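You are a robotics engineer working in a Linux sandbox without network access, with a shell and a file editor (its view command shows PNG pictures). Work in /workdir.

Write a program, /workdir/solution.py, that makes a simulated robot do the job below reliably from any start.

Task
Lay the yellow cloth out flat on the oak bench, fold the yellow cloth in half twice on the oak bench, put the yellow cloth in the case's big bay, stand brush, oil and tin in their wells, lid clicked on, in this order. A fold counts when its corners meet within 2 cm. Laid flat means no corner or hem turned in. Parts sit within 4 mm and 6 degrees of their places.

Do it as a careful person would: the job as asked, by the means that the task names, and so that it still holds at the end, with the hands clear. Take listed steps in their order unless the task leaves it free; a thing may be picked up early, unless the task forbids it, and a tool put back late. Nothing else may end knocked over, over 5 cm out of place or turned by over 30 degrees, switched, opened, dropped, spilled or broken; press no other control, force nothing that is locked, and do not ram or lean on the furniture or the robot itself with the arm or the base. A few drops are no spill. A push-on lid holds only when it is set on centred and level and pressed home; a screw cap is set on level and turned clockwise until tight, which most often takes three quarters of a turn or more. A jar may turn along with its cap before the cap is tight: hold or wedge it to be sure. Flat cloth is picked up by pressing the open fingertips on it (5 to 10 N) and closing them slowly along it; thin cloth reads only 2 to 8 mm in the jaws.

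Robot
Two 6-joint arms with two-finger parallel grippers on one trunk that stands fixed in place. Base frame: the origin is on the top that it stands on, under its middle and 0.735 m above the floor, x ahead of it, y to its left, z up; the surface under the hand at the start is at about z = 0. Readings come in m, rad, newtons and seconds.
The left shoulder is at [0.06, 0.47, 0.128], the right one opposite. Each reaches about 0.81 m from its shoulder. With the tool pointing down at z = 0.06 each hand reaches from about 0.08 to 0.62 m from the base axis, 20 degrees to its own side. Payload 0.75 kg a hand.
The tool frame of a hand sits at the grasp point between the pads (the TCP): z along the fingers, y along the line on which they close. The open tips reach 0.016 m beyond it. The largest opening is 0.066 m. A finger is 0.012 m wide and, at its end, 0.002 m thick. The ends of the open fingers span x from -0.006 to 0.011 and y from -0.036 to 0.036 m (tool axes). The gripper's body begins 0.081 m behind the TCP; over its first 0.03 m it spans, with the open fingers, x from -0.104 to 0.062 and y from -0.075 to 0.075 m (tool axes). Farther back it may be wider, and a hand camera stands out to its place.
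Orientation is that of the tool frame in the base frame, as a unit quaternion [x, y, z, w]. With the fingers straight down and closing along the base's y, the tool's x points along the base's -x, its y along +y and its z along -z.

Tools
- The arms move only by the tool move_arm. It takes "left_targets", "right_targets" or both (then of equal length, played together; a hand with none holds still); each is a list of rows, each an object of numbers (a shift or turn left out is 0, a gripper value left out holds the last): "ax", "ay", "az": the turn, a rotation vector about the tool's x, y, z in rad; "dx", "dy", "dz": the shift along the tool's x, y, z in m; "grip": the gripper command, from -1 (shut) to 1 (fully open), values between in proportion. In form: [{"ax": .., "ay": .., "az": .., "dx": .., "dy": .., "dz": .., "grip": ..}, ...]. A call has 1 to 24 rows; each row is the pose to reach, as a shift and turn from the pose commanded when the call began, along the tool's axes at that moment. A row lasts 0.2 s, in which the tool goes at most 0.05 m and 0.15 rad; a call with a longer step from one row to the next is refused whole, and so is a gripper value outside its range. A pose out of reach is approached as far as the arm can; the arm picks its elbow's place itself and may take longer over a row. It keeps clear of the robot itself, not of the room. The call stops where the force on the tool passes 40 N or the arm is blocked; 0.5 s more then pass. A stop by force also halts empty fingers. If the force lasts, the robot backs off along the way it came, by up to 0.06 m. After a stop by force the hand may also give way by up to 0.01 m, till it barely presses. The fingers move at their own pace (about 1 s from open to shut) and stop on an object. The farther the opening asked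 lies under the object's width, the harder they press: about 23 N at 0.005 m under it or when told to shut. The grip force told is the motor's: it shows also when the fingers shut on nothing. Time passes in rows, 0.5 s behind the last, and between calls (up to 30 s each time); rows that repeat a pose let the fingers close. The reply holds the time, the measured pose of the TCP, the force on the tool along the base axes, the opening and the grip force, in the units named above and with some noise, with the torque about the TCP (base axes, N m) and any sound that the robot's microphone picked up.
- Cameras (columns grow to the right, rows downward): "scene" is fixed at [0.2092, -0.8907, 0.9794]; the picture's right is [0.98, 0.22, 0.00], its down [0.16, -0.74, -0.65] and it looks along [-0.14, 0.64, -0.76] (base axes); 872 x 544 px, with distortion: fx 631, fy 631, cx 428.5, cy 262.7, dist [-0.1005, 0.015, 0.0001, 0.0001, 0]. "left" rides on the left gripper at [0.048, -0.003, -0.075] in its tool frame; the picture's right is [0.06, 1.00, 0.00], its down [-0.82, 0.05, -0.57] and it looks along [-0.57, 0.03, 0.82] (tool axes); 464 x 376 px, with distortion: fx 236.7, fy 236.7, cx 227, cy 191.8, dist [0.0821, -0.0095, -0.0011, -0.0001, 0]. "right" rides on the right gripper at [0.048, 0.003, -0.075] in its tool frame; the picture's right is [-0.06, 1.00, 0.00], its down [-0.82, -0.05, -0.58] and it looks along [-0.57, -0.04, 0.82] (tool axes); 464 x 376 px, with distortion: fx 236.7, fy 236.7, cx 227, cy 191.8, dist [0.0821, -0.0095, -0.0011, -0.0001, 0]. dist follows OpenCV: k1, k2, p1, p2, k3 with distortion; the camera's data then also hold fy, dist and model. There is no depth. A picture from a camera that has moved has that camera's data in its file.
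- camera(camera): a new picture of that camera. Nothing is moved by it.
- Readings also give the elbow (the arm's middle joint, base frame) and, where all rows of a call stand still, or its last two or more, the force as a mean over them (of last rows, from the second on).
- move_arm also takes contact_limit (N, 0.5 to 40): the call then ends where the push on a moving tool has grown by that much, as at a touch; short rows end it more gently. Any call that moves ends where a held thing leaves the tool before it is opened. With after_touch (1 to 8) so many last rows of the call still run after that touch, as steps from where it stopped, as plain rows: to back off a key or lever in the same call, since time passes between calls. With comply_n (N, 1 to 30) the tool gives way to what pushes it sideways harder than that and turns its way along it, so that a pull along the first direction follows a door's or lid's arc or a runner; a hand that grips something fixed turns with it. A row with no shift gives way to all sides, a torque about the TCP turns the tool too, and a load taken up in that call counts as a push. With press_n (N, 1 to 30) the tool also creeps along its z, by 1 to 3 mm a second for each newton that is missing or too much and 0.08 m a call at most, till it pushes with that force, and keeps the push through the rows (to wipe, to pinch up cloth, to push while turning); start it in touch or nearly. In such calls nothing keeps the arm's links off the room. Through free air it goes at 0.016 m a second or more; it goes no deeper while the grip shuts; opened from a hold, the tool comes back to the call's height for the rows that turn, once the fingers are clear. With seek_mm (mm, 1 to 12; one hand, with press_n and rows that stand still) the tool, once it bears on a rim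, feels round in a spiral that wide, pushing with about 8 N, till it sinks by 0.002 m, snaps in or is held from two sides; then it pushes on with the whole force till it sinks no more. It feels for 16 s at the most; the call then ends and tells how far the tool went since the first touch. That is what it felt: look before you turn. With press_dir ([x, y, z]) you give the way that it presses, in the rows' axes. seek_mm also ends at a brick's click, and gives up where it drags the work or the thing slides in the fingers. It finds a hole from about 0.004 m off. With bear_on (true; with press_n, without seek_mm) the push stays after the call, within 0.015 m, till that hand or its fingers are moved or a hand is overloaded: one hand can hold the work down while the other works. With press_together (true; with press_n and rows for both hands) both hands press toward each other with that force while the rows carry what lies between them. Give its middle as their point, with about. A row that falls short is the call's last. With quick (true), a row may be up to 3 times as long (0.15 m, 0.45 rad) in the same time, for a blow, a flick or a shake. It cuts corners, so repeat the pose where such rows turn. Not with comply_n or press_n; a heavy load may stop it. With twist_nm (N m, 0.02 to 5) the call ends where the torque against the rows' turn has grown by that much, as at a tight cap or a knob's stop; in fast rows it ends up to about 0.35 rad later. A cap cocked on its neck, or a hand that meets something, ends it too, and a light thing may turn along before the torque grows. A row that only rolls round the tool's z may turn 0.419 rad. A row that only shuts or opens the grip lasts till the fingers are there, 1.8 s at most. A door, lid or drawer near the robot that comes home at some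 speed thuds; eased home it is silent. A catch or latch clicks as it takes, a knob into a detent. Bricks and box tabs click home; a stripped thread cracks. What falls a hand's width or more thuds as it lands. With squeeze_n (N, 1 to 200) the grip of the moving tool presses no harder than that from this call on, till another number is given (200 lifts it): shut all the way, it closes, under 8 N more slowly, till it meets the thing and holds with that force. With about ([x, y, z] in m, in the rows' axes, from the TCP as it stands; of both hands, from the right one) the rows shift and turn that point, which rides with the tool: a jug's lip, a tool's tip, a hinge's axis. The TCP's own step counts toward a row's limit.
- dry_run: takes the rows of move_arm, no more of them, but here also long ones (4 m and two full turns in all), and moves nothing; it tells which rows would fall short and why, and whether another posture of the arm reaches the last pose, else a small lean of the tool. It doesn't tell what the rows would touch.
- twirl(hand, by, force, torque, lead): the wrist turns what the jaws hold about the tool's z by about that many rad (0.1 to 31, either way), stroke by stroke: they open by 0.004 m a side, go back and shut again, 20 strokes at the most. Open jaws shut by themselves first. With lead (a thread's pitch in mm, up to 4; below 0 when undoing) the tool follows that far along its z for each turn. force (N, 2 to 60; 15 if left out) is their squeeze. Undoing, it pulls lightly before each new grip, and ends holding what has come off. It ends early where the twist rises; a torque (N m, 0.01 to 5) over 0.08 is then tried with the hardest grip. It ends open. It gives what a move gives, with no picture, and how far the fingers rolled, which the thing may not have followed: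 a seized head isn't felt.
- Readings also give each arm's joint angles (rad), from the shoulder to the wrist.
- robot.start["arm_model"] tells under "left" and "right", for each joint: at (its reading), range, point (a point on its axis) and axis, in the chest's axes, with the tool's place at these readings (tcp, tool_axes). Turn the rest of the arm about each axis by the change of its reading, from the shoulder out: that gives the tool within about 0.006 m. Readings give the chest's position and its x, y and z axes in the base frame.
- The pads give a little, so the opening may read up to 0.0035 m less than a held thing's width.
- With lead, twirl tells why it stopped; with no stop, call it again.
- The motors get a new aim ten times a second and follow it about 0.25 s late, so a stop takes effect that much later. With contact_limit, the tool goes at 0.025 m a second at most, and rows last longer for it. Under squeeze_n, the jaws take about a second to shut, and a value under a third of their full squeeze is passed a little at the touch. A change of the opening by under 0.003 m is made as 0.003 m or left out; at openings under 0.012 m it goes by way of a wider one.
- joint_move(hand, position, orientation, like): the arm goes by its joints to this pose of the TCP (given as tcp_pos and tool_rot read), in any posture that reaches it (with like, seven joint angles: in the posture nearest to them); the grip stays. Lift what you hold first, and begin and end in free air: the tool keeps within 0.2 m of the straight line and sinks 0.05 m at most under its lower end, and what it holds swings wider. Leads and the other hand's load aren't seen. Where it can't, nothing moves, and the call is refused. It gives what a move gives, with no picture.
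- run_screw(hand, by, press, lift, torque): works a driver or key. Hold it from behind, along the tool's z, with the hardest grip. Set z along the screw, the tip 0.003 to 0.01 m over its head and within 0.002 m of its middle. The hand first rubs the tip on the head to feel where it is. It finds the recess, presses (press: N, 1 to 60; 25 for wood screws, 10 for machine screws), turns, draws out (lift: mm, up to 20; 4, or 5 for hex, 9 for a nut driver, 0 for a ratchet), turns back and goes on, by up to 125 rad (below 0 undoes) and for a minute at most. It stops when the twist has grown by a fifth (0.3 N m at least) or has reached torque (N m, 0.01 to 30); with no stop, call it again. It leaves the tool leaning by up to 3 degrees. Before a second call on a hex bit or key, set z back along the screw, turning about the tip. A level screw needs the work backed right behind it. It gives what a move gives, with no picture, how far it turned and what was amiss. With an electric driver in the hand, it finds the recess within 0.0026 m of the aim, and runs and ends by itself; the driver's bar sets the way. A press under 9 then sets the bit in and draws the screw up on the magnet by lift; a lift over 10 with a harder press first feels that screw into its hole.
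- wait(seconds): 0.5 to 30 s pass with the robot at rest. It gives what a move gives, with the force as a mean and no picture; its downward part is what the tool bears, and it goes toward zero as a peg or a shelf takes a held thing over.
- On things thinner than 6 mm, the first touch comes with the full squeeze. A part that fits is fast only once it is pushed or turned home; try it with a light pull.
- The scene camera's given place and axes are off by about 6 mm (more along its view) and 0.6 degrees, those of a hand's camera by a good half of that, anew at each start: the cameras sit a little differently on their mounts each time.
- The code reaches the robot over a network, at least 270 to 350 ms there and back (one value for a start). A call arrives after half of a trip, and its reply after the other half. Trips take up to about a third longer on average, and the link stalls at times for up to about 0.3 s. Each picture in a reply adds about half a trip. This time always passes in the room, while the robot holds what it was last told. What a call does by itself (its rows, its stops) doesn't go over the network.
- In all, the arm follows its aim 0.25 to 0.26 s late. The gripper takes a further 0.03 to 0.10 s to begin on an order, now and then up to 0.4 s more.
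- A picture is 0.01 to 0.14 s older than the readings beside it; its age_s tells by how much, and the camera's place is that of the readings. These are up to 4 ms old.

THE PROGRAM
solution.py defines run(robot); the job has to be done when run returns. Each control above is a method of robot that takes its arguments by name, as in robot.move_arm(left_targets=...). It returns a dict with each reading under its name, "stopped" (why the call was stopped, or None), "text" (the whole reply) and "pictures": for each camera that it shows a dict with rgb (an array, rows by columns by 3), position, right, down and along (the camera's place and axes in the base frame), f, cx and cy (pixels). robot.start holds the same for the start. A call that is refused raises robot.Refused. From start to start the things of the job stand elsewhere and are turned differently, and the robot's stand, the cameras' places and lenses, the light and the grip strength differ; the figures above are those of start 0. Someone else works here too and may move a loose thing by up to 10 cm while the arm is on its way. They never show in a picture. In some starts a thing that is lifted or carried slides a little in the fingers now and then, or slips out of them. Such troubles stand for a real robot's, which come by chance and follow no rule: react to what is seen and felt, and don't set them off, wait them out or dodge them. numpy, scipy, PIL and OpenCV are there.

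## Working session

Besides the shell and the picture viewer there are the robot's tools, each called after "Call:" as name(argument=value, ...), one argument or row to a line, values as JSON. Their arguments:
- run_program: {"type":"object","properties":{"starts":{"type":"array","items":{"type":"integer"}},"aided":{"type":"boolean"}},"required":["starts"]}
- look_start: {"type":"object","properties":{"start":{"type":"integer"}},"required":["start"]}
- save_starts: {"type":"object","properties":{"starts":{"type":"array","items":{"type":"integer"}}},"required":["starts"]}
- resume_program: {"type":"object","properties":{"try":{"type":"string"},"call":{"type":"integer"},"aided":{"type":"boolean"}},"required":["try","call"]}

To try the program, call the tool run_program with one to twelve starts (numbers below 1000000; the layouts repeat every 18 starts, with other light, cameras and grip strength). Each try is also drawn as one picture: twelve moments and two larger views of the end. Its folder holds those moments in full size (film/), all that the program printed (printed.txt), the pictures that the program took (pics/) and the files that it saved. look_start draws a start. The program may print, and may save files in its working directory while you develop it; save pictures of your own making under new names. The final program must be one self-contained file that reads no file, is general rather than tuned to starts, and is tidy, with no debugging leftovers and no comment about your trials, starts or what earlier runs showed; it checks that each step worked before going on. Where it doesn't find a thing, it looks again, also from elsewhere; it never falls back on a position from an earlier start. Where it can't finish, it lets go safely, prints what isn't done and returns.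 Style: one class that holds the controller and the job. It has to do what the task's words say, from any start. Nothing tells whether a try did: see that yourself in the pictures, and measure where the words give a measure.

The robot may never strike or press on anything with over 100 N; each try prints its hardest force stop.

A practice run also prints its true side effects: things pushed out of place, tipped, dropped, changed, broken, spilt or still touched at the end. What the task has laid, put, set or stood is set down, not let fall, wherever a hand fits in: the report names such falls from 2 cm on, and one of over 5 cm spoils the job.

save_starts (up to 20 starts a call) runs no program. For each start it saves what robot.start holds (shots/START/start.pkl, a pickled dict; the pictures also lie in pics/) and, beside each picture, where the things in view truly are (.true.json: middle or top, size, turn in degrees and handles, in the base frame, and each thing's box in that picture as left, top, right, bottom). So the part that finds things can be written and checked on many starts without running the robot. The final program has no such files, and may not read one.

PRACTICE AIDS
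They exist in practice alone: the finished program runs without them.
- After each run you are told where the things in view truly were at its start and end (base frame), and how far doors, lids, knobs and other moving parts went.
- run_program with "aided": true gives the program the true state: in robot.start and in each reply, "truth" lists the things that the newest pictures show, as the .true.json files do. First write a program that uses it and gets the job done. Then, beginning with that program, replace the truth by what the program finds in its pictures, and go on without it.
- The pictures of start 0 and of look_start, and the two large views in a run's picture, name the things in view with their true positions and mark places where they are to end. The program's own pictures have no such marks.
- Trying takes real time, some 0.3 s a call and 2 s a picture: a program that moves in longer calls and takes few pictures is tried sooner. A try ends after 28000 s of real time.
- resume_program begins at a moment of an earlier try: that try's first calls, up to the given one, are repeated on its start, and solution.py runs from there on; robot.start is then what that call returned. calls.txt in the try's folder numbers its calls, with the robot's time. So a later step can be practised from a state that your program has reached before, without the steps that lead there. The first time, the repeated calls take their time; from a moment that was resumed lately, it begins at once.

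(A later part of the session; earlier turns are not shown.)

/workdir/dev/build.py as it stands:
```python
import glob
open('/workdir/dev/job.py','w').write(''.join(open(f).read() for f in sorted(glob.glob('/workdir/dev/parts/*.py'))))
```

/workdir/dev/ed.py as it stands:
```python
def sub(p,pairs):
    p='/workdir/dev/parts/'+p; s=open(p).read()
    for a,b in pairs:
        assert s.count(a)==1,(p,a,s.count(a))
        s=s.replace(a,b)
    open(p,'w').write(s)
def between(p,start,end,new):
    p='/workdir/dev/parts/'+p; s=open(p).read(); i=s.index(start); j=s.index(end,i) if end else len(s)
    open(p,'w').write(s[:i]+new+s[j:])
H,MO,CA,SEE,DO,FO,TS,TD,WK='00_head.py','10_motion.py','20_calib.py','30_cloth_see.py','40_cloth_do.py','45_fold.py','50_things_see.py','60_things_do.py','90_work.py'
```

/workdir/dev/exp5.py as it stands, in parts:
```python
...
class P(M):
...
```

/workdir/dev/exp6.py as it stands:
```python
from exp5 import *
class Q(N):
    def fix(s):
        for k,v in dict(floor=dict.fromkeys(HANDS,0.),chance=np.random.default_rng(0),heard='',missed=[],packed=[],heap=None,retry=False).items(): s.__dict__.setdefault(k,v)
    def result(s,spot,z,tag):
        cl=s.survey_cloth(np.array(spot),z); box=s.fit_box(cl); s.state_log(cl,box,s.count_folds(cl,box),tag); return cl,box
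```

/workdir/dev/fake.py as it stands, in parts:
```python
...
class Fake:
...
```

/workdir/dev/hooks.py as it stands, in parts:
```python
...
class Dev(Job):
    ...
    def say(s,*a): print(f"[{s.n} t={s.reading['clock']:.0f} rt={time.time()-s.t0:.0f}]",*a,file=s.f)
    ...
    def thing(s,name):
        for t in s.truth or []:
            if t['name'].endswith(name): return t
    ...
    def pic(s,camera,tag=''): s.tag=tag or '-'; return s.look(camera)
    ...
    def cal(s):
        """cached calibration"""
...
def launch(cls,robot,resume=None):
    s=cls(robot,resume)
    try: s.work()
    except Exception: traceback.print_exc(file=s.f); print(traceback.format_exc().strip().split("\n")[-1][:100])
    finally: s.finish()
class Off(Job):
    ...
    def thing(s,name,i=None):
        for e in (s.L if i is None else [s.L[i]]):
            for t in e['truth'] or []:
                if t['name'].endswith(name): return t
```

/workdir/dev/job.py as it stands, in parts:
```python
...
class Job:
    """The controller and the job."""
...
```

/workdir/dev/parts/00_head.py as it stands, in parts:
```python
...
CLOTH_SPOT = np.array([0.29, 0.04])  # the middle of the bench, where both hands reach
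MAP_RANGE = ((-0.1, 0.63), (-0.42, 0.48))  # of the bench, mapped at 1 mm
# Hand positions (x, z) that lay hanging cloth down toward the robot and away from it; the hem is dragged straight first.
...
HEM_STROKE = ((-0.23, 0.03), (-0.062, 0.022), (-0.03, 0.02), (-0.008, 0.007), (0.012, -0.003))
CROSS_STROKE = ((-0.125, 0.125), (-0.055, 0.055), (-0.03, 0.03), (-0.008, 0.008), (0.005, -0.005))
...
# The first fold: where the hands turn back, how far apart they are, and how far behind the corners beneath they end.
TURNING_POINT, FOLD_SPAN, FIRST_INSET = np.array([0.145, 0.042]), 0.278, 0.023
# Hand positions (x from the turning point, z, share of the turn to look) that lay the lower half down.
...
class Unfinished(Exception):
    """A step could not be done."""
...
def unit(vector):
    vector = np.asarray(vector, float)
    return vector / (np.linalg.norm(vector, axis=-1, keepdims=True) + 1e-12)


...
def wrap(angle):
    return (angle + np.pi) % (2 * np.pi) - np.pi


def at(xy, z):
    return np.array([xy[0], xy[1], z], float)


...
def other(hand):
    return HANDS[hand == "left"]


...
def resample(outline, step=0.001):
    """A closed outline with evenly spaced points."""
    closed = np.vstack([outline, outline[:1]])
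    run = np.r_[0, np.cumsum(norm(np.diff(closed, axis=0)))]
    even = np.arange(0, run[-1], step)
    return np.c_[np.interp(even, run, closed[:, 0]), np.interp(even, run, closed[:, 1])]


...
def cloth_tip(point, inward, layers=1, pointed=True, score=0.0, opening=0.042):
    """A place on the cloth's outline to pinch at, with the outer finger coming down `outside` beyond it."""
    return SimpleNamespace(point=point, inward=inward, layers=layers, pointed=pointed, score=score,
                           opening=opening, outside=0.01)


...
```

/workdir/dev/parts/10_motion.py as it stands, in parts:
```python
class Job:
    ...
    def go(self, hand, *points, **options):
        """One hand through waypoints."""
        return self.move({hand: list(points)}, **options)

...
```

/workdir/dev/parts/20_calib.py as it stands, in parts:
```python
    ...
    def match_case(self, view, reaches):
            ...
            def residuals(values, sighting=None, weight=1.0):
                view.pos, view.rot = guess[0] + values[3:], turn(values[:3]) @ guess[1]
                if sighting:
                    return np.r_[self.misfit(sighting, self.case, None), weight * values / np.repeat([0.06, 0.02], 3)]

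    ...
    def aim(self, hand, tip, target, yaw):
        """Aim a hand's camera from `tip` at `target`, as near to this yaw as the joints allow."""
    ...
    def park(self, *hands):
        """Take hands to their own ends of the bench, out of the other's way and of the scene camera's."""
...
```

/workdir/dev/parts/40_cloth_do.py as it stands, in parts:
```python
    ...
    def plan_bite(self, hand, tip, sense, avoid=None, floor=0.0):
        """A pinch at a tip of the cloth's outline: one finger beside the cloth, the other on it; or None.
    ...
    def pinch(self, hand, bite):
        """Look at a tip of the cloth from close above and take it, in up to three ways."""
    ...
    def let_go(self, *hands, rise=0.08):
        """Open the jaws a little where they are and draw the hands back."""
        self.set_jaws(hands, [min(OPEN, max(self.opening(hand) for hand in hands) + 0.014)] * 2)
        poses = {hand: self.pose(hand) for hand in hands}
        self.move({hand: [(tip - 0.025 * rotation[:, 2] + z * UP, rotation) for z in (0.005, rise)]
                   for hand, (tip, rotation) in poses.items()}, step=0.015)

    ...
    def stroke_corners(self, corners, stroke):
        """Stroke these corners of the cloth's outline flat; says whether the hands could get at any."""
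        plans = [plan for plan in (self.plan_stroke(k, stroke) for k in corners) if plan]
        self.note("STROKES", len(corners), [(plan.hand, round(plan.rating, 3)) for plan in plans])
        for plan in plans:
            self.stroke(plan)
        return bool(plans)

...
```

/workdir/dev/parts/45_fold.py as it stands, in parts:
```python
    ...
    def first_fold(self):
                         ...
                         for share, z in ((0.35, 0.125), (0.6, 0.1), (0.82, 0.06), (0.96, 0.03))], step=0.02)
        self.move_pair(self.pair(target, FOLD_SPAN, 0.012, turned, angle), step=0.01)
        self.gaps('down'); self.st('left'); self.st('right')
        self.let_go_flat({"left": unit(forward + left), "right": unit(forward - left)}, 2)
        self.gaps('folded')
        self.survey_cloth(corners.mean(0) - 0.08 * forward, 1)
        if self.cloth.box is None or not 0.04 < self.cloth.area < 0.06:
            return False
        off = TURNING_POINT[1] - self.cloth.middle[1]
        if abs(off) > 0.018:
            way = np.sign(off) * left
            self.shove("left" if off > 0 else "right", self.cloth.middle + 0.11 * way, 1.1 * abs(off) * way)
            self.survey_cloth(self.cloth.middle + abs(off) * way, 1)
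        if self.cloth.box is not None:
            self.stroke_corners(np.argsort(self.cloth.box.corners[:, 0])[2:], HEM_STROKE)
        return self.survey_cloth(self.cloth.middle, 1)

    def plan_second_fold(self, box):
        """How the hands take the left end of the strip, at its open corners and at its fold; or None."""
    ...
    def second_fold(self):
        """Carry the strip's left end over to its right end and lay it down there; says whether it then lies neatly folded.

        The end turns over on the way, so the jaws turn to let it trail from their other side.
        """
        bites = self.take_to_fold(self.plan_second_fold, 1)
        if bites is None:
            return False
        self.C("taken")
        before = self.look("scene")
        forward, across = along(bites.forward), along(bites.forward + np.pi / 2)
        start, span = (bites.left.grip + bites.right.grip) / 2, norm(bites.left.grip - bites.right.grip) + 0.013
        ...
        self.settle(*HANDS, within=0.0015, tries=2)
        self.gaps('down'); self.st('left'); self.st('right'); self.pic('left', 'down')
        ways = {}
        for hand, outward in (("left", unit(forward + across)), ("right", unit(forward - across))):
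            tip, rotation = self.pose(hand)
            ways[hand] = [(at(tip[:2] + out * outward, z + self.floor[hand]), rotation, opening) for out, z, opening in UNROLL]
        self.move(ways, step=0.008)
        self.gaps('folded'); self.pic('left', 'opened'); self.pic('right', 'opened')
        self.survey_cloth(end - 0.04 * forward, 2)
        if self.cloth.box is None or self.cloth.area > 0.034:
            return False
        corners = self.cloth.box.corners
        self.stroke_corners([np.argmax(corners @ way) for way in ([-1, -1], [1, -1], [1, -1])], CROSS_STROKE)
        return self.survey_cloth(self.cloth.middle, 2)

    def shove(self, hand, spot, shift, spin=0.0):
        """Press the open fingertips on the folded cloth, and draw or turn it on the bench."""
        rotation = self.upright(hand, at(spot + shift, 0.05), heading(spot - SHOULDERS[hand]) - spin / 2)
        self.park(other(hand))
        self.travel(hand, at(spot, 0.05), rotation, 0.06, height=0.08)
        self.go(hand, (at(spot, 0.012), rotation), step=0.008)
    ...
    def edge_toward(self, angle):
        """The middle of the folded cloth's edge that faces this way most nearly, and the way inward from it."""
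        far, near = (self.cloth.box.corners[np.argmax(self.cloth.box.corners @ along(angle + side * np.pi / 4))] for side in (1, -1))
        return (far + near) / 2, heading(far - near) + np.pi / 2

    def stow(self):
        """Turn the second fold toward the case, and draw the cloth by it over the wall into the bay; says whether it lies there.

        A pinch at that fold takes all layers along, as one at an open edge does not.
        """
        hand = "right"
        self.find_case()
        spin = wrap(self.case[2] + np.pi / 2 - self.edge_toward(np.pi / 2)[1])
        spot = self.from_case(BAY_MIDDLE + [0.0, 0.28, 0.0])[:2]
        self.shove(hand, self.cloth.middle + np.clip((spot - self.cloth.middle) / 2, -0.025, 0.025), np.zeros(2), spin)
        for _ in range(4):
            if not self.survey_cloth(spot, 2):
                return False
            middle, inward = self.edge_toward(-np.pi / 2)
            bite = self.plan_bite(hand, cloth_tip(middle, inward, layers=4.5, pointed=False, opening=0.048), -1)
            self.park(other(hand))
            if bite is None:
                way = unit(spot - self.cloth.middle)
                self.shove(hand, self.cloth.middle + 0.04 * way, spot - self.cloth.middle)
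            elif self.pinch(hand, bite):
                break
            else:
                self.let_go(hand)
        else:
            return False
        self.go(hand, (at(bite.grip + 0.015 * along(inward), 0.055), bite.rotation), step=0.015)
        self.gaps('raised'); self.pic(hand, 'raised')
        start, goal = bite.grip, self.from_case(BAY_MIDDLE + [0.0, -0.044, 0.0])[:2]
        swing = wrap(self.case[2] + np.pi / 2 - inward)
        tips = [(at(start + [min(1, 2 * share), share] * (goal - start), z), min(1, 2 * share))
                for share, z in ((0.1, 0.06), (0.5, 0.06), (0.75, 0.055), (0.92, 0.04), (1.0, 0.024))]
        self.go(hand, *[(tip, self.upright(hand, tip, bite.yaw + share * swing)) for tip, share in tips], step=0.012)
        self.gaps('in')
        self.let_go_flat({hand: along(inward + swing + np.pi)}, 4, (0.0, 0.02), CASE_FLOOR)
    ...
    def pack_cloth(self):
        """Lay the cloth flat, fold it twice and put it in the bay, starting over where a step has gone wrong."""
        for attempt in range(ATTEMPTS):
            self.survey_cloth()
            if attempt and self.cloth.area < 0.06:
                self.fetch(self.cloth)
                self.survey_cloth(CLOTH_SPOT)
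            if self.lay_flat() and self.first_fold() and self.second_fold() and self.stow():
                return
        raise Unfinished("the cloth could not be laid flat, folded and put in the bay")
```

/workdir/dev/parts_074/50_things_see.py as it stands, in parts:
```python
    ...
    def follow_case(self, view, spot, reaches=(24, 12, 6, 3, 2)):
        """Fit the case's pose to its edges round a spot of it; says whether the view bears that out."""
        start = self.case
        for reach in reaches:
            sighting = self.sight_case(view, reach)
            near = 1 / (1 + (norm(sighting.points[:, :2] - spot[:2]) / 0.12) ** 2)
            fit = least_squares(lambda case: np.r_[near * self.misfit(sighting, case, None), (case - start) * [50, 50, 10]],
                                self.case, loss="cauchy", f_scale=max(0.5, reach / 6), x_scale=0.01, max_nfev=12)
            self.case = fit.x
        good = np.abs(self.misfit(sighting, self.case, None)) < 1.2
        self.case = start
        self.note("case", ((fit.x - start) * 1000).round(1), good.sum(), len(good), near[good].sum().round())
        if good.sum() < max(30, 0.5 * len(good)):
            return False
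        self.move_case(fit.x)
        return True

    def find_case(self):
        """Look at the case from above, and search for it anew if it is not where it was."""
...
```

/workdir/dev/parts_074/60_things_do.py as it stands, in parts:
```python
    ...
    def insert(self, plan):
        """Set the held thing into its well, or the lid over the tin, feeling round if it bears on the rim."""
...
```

```bash
cd /workdir/dev; sed -i 's/self.misfit(sighting, self.case, None)/self.misfit(sighting, self.case)/; s/self.misfit(sighting, case, None)/self.misfit(sighting, case)/' parts/20_calib.py parts/50_things_see.py; python3 build.py
cat > exp8.py <<'EOF'
from exp6 import *
class L(Q,P):
    tt=P.tt; until=640
    def survey_cloth(s,spot=None,folds=0):
        if s.reading['clock']>s.until+(60 if folds==2 else 0 if folds else -200): raise Unfinished('time')
        ok=M.survey_cloth(s,spot,folds)
        if folds and not ok and s.cloth.box is not None and s.thing('cloth')['lies_open']<(0,.56,.36)[folds]: s.say('FORCED'); return True
        return ok
    def lies_in_bay(s):
        s.say('IN BAY',Job.lies_in_bay(s)); s.pic('scene'); return True
    def lab(s):
        try: s.pack_cloth()
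        except Unfinished as e: s.say('UNFINISHED',e)
EOF
cat > ../solution.py <<'EOF'
import sys; sys.path.insert(0,'/workdir/dev')
from exp8 import *
class Exp(L):
    def work(s): s.cal(); s.lab()
def run(robot): launch(Exp,robot)
EOF
cat > t12.py <<'EOF'
import sys; sys.path.insert(0,'/workdir/dev'); sys.path.insert(0,'/workdir')
from fake import *
import solution
os.chdir('/workdir/tmp')
E=solution.Exp
E.calibrate_on=lambda s,h,L:[s.aim(h,*x) for x in L]
E.cal=E.calibrate
E.ck=lambda s,t='':0
E.find=lambda s,*n:s.feet.update({k:np.array([.3+.05*i,.45,0]) for i,k in enumerate(n)})
E.pack=lambda s,n:0
E.follow_case=lambda s,*a:True
E.sight_tip=lambda s,h,b:b.point
B=lambda x0,x1,y0,y1:[[x1,y1],[x0,y1],[x0,y0],[x1,y0]]
FAR=B(.185,.495,-.122,.19); NEAR=B(.13,.44,-.122,.19); dy=float(sys.argv[2]) if len(sys.argv)>2 else 0
ST=B(.18,.336,-.114+dy,.198+dy); PK=B(.18,.338,-.114+dy,.044+dy); P2=B(.2,.358,-.085,.073)
steps=iter([(None,None,0),(None,FAR,3),(None,FAR,2),(None,FAR,1),(None,NEAR,0),(0,NEAR,1),(1,B(.18,.336,-.07,.24),-1),(1,ST,-1),(1,ST,-1),(2,PK,-1),(2,PK,-1),(2,B(.2,.358,-.15,.01),-1)]+[(2,P2,-1)]*9)
cur=[None]; real=E.survey_cloth; mp=E.map_cloth
def sv(s,*a):
    cur[0]=next(steps); s.reading['clock']=s.robot.r['clock']=100; return real(s,*a)
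def mc(s,*a):
    cl=mp(s,*a); c=cur[0][1]
    if c is not None and cl is not None:
        c=np.array(c); cl.outline=resample(c); cl.area=np.prod(np.ptp(c,axis=0)); cl.middle=cl.outline.mean(0); cl.unseen*=0
    return cl
E.survey_cloth=sv; E.map_cloth=mc
def fb(s,cl):
    c=cur[0][1]
    if c is None: return None
    c=np.array(c); return SimpleNamespace(corners=c,tips=c,sides=np.ones(4),bulge=0.,blunt=(np.arange(4)==cur[0][2])*.024,points=np.zeros(4))
E.fit_box=fb
E.count_folds=lambda s,c,b:cur[0][0]
E.corner_ahead=lambda s,v,side:np.array([.33,.035+side*.153])
solution.run(Fake(int(sys.argv[1]) if len(sys.argv)>1 else 7))
EOF
time python3 t12.py 13; grep -v "pic \|CLOTH\|GAPS\|CHECK\|closed\|sighted" ../tmp/log.txt | cut -c1-170 | tail -50
```

```text
[31 t=108 rt=3] STATE seen None made 0 area 0.0288 open 0.3 None
[35 t=118 rt=3] pinch left [0.2445 0.127 ] yaw -0.08 tilt 0.0 True 0.002
[40 t=131 rt=3] pinch right [ 0.3521 -0.0391] yaw 0.55 tilt 0.0 True 0.002
[66 t=107 rt=4] STATE seen None made 0 area 0.0967 open 0.3 ([1000, 1000, 1000, 1000], 0, [0, 0, 0, 24], [0.0, 0.0, 0.0, 0.0])
[66 t=107 rt=4] STROKES 1 [('right', np.float64(0.03))]
[73 t=123 rt=4] stroked, wanted [ 0.5195 -0.1292  0.0048] right [ 0.5202 -0.1284  0.0131] off [ 74.7 -24.2  -1.7] F [-0.1, 0.5, -1.1] open 0.028 0.1
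[80 t=108 rt=4] STATE seen None made 0 area 0.0967 open 0.3 ([1000, 1000, 1000, 1000], 0, [0, 0, 24, 0], [0.0, 0.0, 0.0, 0.0])
[80 t=108 rt=4] STROKES 1 [('right', np.float64(0.03))]
[87 t=125 rt=4] stroked, wanted [ 0.1605 -0.1292  0.0048] right [ 0.1612 -0.1287  0.0119] off [-73.3 -24.5  -2.9] F [-0.1, 0.5, -1.1] open 0.028 0.1
[94 t=108 rt=5] STATE seen None made 0 area 0.0967 open 0.3 ([1000, 1000, 1000, 1000], 0, [0, 24, 0, 0], [0.0, 0.0, 0.0, 0.0])
[98 t=119 rt=5] pinch left [0.495 0.19 ] yaw -0.79 tilt 0.0 True 0.002
[103 t=132 rt=5] pinch right [ 0.495 -0.122] yaw 0.79 tilt 0.0 True 0.002
[118 t=107 rt=5] STATE seen None made 0 area 0.0967 open 0.3 ([1000, 1000, 1000, 1000], 0, [24, 0, 0, 0], [0.0, 0.0, 0.0, 0.0])
[118 t=107 rt=5] STROKES 1 [('left', np.float64(0.031))]
[127 t=130 rt=5] stroked, wanted [0.4645 0.1972 0.0048] left [0.4652 0.1963 0.0127] off [74.7 24.1 -2.1] F [-0.3, 0.4, 0.7] open 0.028 0.0
[135 t=110 rt=6] STATE seen 0 made 0 area 0.0967 open 0.3 ([1000, 1000, 1000, 1000], 0, [0, 24, 0, 0], [0.0, 0.0, 0.0, 0.0])
[139 t=121 rt=6] pinch left [0.44 0.19] yaw -0.79 tilt 0.0 True 0.002
[144 t=133 rt=6] pinch right [ 0.44  -0.122] yaw 0.79 tilt 0.0 True 0.002
[152 t=149 rt=6]  left [0.306  0.1756 0.0091] off [-1.   1.6 -2.9] F [-0.3, 0.4, 0.7] open 0.002 0.0
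[152 t=149 rt=6]  right [ 0.3074 -0.1037  0.0103] off [ 0.4  0.3 -1.7] F [-0.1, 0.5, -1.1] open 0.002 0.1
[165 t=107 rt=6] STATE seen 1 made 1 area 0.0484 open 0.3 ([1000, 1000, 1000, 1000], 0, [0, 0, 0, 0], [0.0, 0.0, 0.0, 0.0])
[169 t=119 rt=6] shoved right [ 0.2585 -0.0481  0.0089] off [  0.4 -23.2  -3.1] F [-0.1, 0.5, -1.1] open 0.06 0.1
[170 t=122 rt=6] shoved right [ 0.2585 -0.0718  0.0089] off [  0.4 -47.   -3.1] F [-0.1, 0.5, -1.1] open 0.06 0.1
[175 t=108 rt=7] STATE seen 1 made 1 area 0.0487 open 0.3 ([1000, 1000, 1000, 1000], 0, [0, 0, 0, 0], [0.0, 0.0, 0.0, 0.0])
[175 t=108 rt=7] STROKES 2 [('left', np.float64(0.03))]
[184 t=130 rt=7] stroked, wanted [0.3432 0.2225 0.0048] left [0.344  0.2216 0.0129] off [25.7 73.1 -1.9] F [-0.3, 0.4, 0.7] open 0.028 0.0
[192 t=110 rt=7] STATE seen 1 made 1 area 0.0487 open 0.3 ([1000, 1000, 1000, 1000], 0, [0, 0, 0, 0], [0.0, 0.0, 0.0, 0.0])
[192 t=110 rt=7] PLAN [(-0.79, 0.0, -0.79), (0.79, 0.6, 0.79)]
[196 t=120 rt=7] pinch left [0.336 0.198] yaw -0.79 tilt 0.0 True 0.002
[202 t=136 rt=8] pinch right [0.18  0.198] yaw 0.79 tilt 0.6 True 0.002
[210 t=147 rt=8] shift [-0.025 -0.025] 0.0 0.0
[215 t=153 rt=8]  left [ 0.3135 -0.0758  0.0173] off [-0.5  0.2  0.3] F [-0.3, 0.4, 0.7] open 0.002 0.0
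[215 t=153 rt=8]  right [ 0.1955 -0.0772  0.0088] off [-0.3 -1.2 -8.2] F [-0.1, 0.5, -1.1] open 0.002 0.1
[224 t=111 rt=8] STATE seen 2 made 2 area 0.025 open 0.3 ([1000, 1000, 1000, 1000], 0, [0, 0, 0, 0], [0.0, 0.0, 0.0, 0.0])
[224 t=111 rt=9] STROKES 3 [('right', np.float64(0.025)), ('right', np.float64(0.025)), ('right', np.float64(0.025))]
[232 t=134 rt=9] stroked, wanted [ 0.1653 -0.1287  0.0028] right [ 0.1657 -0.128   0.0108] off [-59.6 -59.3  -2. ] F [-0.1, 0.5, -1.1] open 0.028 0.1
[244 t=162 rt=9] stroked, wanted [ 0.3527 -0.1287  0.0028] right [ 0.3531 -0.1282  0.0106] off [ 60.4 -59.5  -2.2] F [-0.1, 0.5, -1.1] open 0.028 0.1
[256 t=190 rt=9] stroked, wanted [ 0.3527 -0.1287  0.0028] right [ 0.3532 -0.1283  0.0102] off [ 60.5 -59.6  -2.6] F [-0.1, 0.5, -1.1] open 0.028 0.1
[263 t=108 rt=9] STATE seen 2 made 2 area 0.025 open 0.3 ([1000, 1000, 1000, 1000], 0, [0, 0, 0, 0], [0.0, 0.0, 0.0, 0.0])
[268 t=120 rt=9] shoved right [ 0.2712 -0.024   0.0109] off [ 2.  -2.8 -1.1] F [-0.1, 0.5, -1.1] open 0.06 0.1
[269 t=124 rt=9] shoved right [ 0.2752 -0.0226  0.0109] off [ 6.  -1.4 -1.1] F [-0.1, 0.5, -1.1] open 0.06 0.1
[275 t=111 rt=10] STATE seen 2 made 2 area 0.0253 open 0.3 ([1000, 1000, 1000, 1000], 0, [0, 0, 0, 0], [0.0, 0.0, 0.0, 0.0])
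[279 t=123 rt=10] shoved right [0.2797 0.0018 0.0094] off [ 0.7 31.8 -2.6] F [-0.1, 0.5, -1.1] open 0.06 0.1
[280 t=126 rt=10] shoved right [0.2798 0.033  0.0094] off [ 0.7 63.  -2.6] F [-0.1, 0.5, -1.1] open 0.06 0.1
[285 t=109 rt=10] STATE seen 2 made 2 area 0.025 open 0.3 ([1000, 1000, 1000, 1000], 0, [0, 0, 0, 0], [0.0, 0.0, 0.0, 0.0])
[290 t=124 rt=10] pinch right [ 0.279 -0.085] yaw -0.0 tilt 0.0 True 0.002
[303 t=148 rt=10] IN BAY False
[304 t=148 rt=10] END
real	0m10.742s
user	0m10.415s
sys	0m0.464s
```

```bash
cd /workdir/dev; grep -n "def balls" -A32 parts/00_head.py
```

```text
241:def balls(tip, rotation):
242-    return tip + GRIPPER[:, :3] @ rotation.T
243-
244-
245-def hands_gap(one, another):
246-    """Clear distance between two grippers at these poses."""
247-    return (norm(balls(*one)[:, None] - balls(*another)) - GRIPPER[:, 3] - GRIPPER[:, 3:]).min()
248-
249-
250-def room_gap(tip, rotation):
251-    """Clear distance of a gripper from the mast, the shoulders and the wall behind the bench."""
252-    middles = balls(tip, rotation)
253-    body = tip + rotation @ [-0.021, 0.0, -0.11]
254-    local = (np.array([at(shoulder, min(body[2], 0.19)) for shoulder in SHOULDERS.values()]) - body) @ rotation
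255-    return min((np.minimum(norm(middles[:, :2]) - MAST_RADIUS, BACK_WALL - middles[:, 0]) - GRIPPER[:, 3]).min(),
256-               norm(np.maximum(np.abs(local) - [0.083, 0.075, 0.015], 0.0)).min() - 0.062)
257-
258-
259-def finger_points(tip, rotation, opening):
260-    """Points on the outer sides of the fingers."""
261-    outline = np.array([[x, side * (opening / 2 + y), z] for side in (1, -1) for x in (-0.006, 0.006)
262-                        for y, z in ((0.002, 0.0), (0.014, -0.011), (0.026, -0.021), (0.036, -0.03), (0.045, -0.038))])
263-    return tip + outline @ rotation.T
264-
265-
266-def other(hand):
267-    return HANDS[hand == "left"]
268-
269-
270-def map_points(cells):
271-    """Base-frame x, y of (row, column) cells of the bench's map."""
272-    return np.asarray(cells) * 0.001 + [MAP_RANGE[0][0], MAP_RANGE[1][0]]
273-
```

```bash
cd /workdir/dev; cat > /tmp/e3.py <<'EOF'
from ed import *
sub(H,[("np.array([0.145, 0.042])","np.array([0.145, 0.04])")])
between(FO,"        off = TURNING_POINT[1]","        if self.cloth.box is not None:",'''        off = TURNING_POINT[1] - self.cloth.middle[1]
        if not self.plan_second_fold(self.cloth.box):
            off = min(off, -0.016)
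        if abs(off) > 0.015:
            way = np.sign(off) * left
            self.shove("left" if off > 0 else "right", self.cloth.middle + 0.11 * way, 1.1 * abs(off) * way)
            self.survey_cloth(self.cloth.middle + abs(off) * way, 1)
''')
sub(FO,[("self.cloth.box.corners[:, 0])[2:], HEM_STROKE)","self.cloth.box.corners[:, 0])[2:], CROSS_STROKE)")])
EOF
PYTHONPATH=. python3 /tmp/e3.py; python3 build.py; for dy in 0 -0.016 0.015; do python3 t12.py 13 $dy; grep "STROKES\|PLAN\|tight\|Error\|END" ../tmp/log.txt | cut -c1-170 | tail -6; done
```

```text
[80 t=108 rt=3] STROKES 1 [('right', np.float64(0.03))]
[118 t=107 rt=4] STROKES 1 [('left', np.float64(0.031))]
[175 t=108 rt=5] STROKES 2 [('left', np.float64(0.025)), ('right', np.float64(0.025))]
[205 t=113 rt=6] PLAN [(-0.79, 0.0, -0.79), (0.79, 0.6, 0.79)]
[237 t=111 rt=6] STROKES 3 [('right', np.float64(0.025)), ('right', np.float64(0.025)), ('right', np.float64(0.024))]
[320 t=148 rt=8] END
[80 t=108 rt=3] STROKES 1 [('right', np.float64(0.03))]
[118 t=107 rt=4] STROKES 1 [('left', np.float64(0.031))]
[175 t=108 rt=5] STROKES 2 [('left', np.float64(0.025))]
[192 t=109 rt=6] PLAN [(-0.79, 0.0, -0.79), (0.79, 0.5, 0.79)]
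[223 t=109 rt=7] STROKES 3 []
[267 t=148 rt=8] END
[80 t=108 rt=3] STROKES 1 [('right', np.float64(0.03))]
[118 t=107 rt=4] STROKES 1 [('left', np.float64(0.031))]
[175 t=108 rt=5] STROKES 2 [('left', np.float64(0.024)), ('right', np.float64(0.025))]
[205 t=113 rt=5] PLAN [(-0.79, 0.0, -0.79), (4.08, -0.6, 0.94)]
[241 t=110 rt=6] STROKES 3 [('right', np.float64(0.025)), ('right', np.float64(0.025)), ('right', np.float64(0.025))]
[323 t=148 rt=8] END
```

```bash
cd /workdir/dev; cat > /tmp/e4.py <<'EOF'
from ed import *
sub(H,[("np.array([0.145, 0.04])","np.array([0.145, 0.045])")])
sub(FO,[("if abs(off) > 0.015:","if abs(off) > 0.013:"),
('''        self.survey_cloth(end - 0.04 * forward, 2)
        if self.cloth.box is None or self.cloth.area > 0.034:
            return False
        corners = self.cloth.box.corners
        self.stroke_corners([np.argmax(corners @ way) for way in ([-1, -1], [1, -1], [1, -1])], CROSS_STROKE)
        return self.survey_cloth(self.cloth.middle, 2)
''','''        self.survey_cloth(end - 0.04 * forward, 2)
        return self.cloth.box is not None and self.cloth.area < 0.034

    def make_ready(self):
        """Turn the second fold toward the case and stroke the open corners flat; says whether the cloth then lies neatly folded."""
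        spin = wrap(self.case[2] + np.pi / 2 - self.edge_toward(np.pi / 2)[1])
        self.shove("right", self.cloth.middle + np.clip((PACKET_SPOT - self.cloth.middle) / 2, -0.025, 0.025), np.zeros(2), spin)
        self.survey_cloth(PACKET_SPOT, 2)
        if self.cloth.box is not None:
            self.stroke_corners([np.argmax(self.cloth.box.corners @ way) for way in ([1, 1], [-1, 1], [-1, 1])], CROSS_STROKE)
        return self.survey_cloth(self.cloth.middle, 2)
'''),("says whether it then lies neatly folded.\n\n        The end turns","says whether it then lies folded.\n\n        The end turns"),
("self.second_fold() and self.stow()","self.second_fold() and self.make_ready() and self.stow()")])
between(FO,"    def stow(self)","        self.go(hand, (at(bite.grip + 0.015",'''    def stow(self):
        """Draw the cloth by its second fold over the case's wall into the bay; says whether it then lies there.

        A pinch at that fold takes all layers along, as one at an open edge does not.
        """
        hand = "right"
        self.park(other(hand))
        self.find_case()
        for _ in range(4):
            middle, inward = self.edge_toward(-np.pi / 2)
            bite = self.plan_bite(hand, cloth_tip(middle, inward, layers=4.5, pointed=False, opening=0.048), -1)
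            if bite is None:
                shift = PACKET_SPOT - self.cloth.middle
                self.shove(hand, self.cloth.middle + 0.04 * unit(shift), shift)
            elif self.pinch(hand, bite):
                break
            else:
                self.let_go(hand)
            if not self.survey_cloth(None, 2):
                return False
        else:
            return False
''')
sub(H,[("MAP_RANGE =","PACKET_SPOT = np.array([0.285, -0.005])  # where it lies folded in front of the bay\nMAP_RANGE =")])
EOF
PYTHONPATH=. python3 /tmp/e4.py; python3 build.py; sed -i 's/(2,PK,-1),(2,PK,-1),(2,B/(2,PK,-1),(2,P2,-1),(2,B/' t12.py; for dy in 0.005 0.02; do python3 t12.py 13 $dy; grep "STROKES\|PLAN\|tight\|Error\|END\|BAY" ../tmp/log.txt | cut -c1-170 | tail -7; done
```

```text
[80 t=108 rt=4] STROKES 1 [('right', np.float64(0.03))]
[118 t=107 rt=5] STROKES 1 [('left', np.float64(0.031))]
[175 t=108 rt=7] STROKES 2 [('left', np.float64(0.025)), ('right', np.float64(0.025))]
[205 t=113 rt=8] PLAN [(-0.79, 0.0, -0.79), (3.93, -0.6, 0.79)]
[246 t=111 rt=9] STROKES 3 [('left', np.float64(0.023)), ('left', np.float64(0.025)), ('left', np.float64(0.026))]
[314 t=144 rt=10] IN BAY False
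[315 t=144 rt=10] END
[80 t=108 rt=5] STROKES 1 [('right', np.float64(0.03))]
[118 t=107 rt=6] STROKES 1 [('left', np.float64(0.031))]
[175 t=108 rt=7] STROKES 2 [('left', np.float64(0.024)), ('right', np.float64(0.025))]
[205 t=113 rt=8] PLAN [(-0.79, 0.0, -0.79), (1.09, 0.6, 1.09)]
[247 t=111 rt=9] STROKES 3 [('left', np.float64(0.023)), ('left', np.float64(0.025)), ('left', np.float64(0.025))]
[316 t=144 rt=10] IN BAY False
[317 t=144 rt=10] END
```

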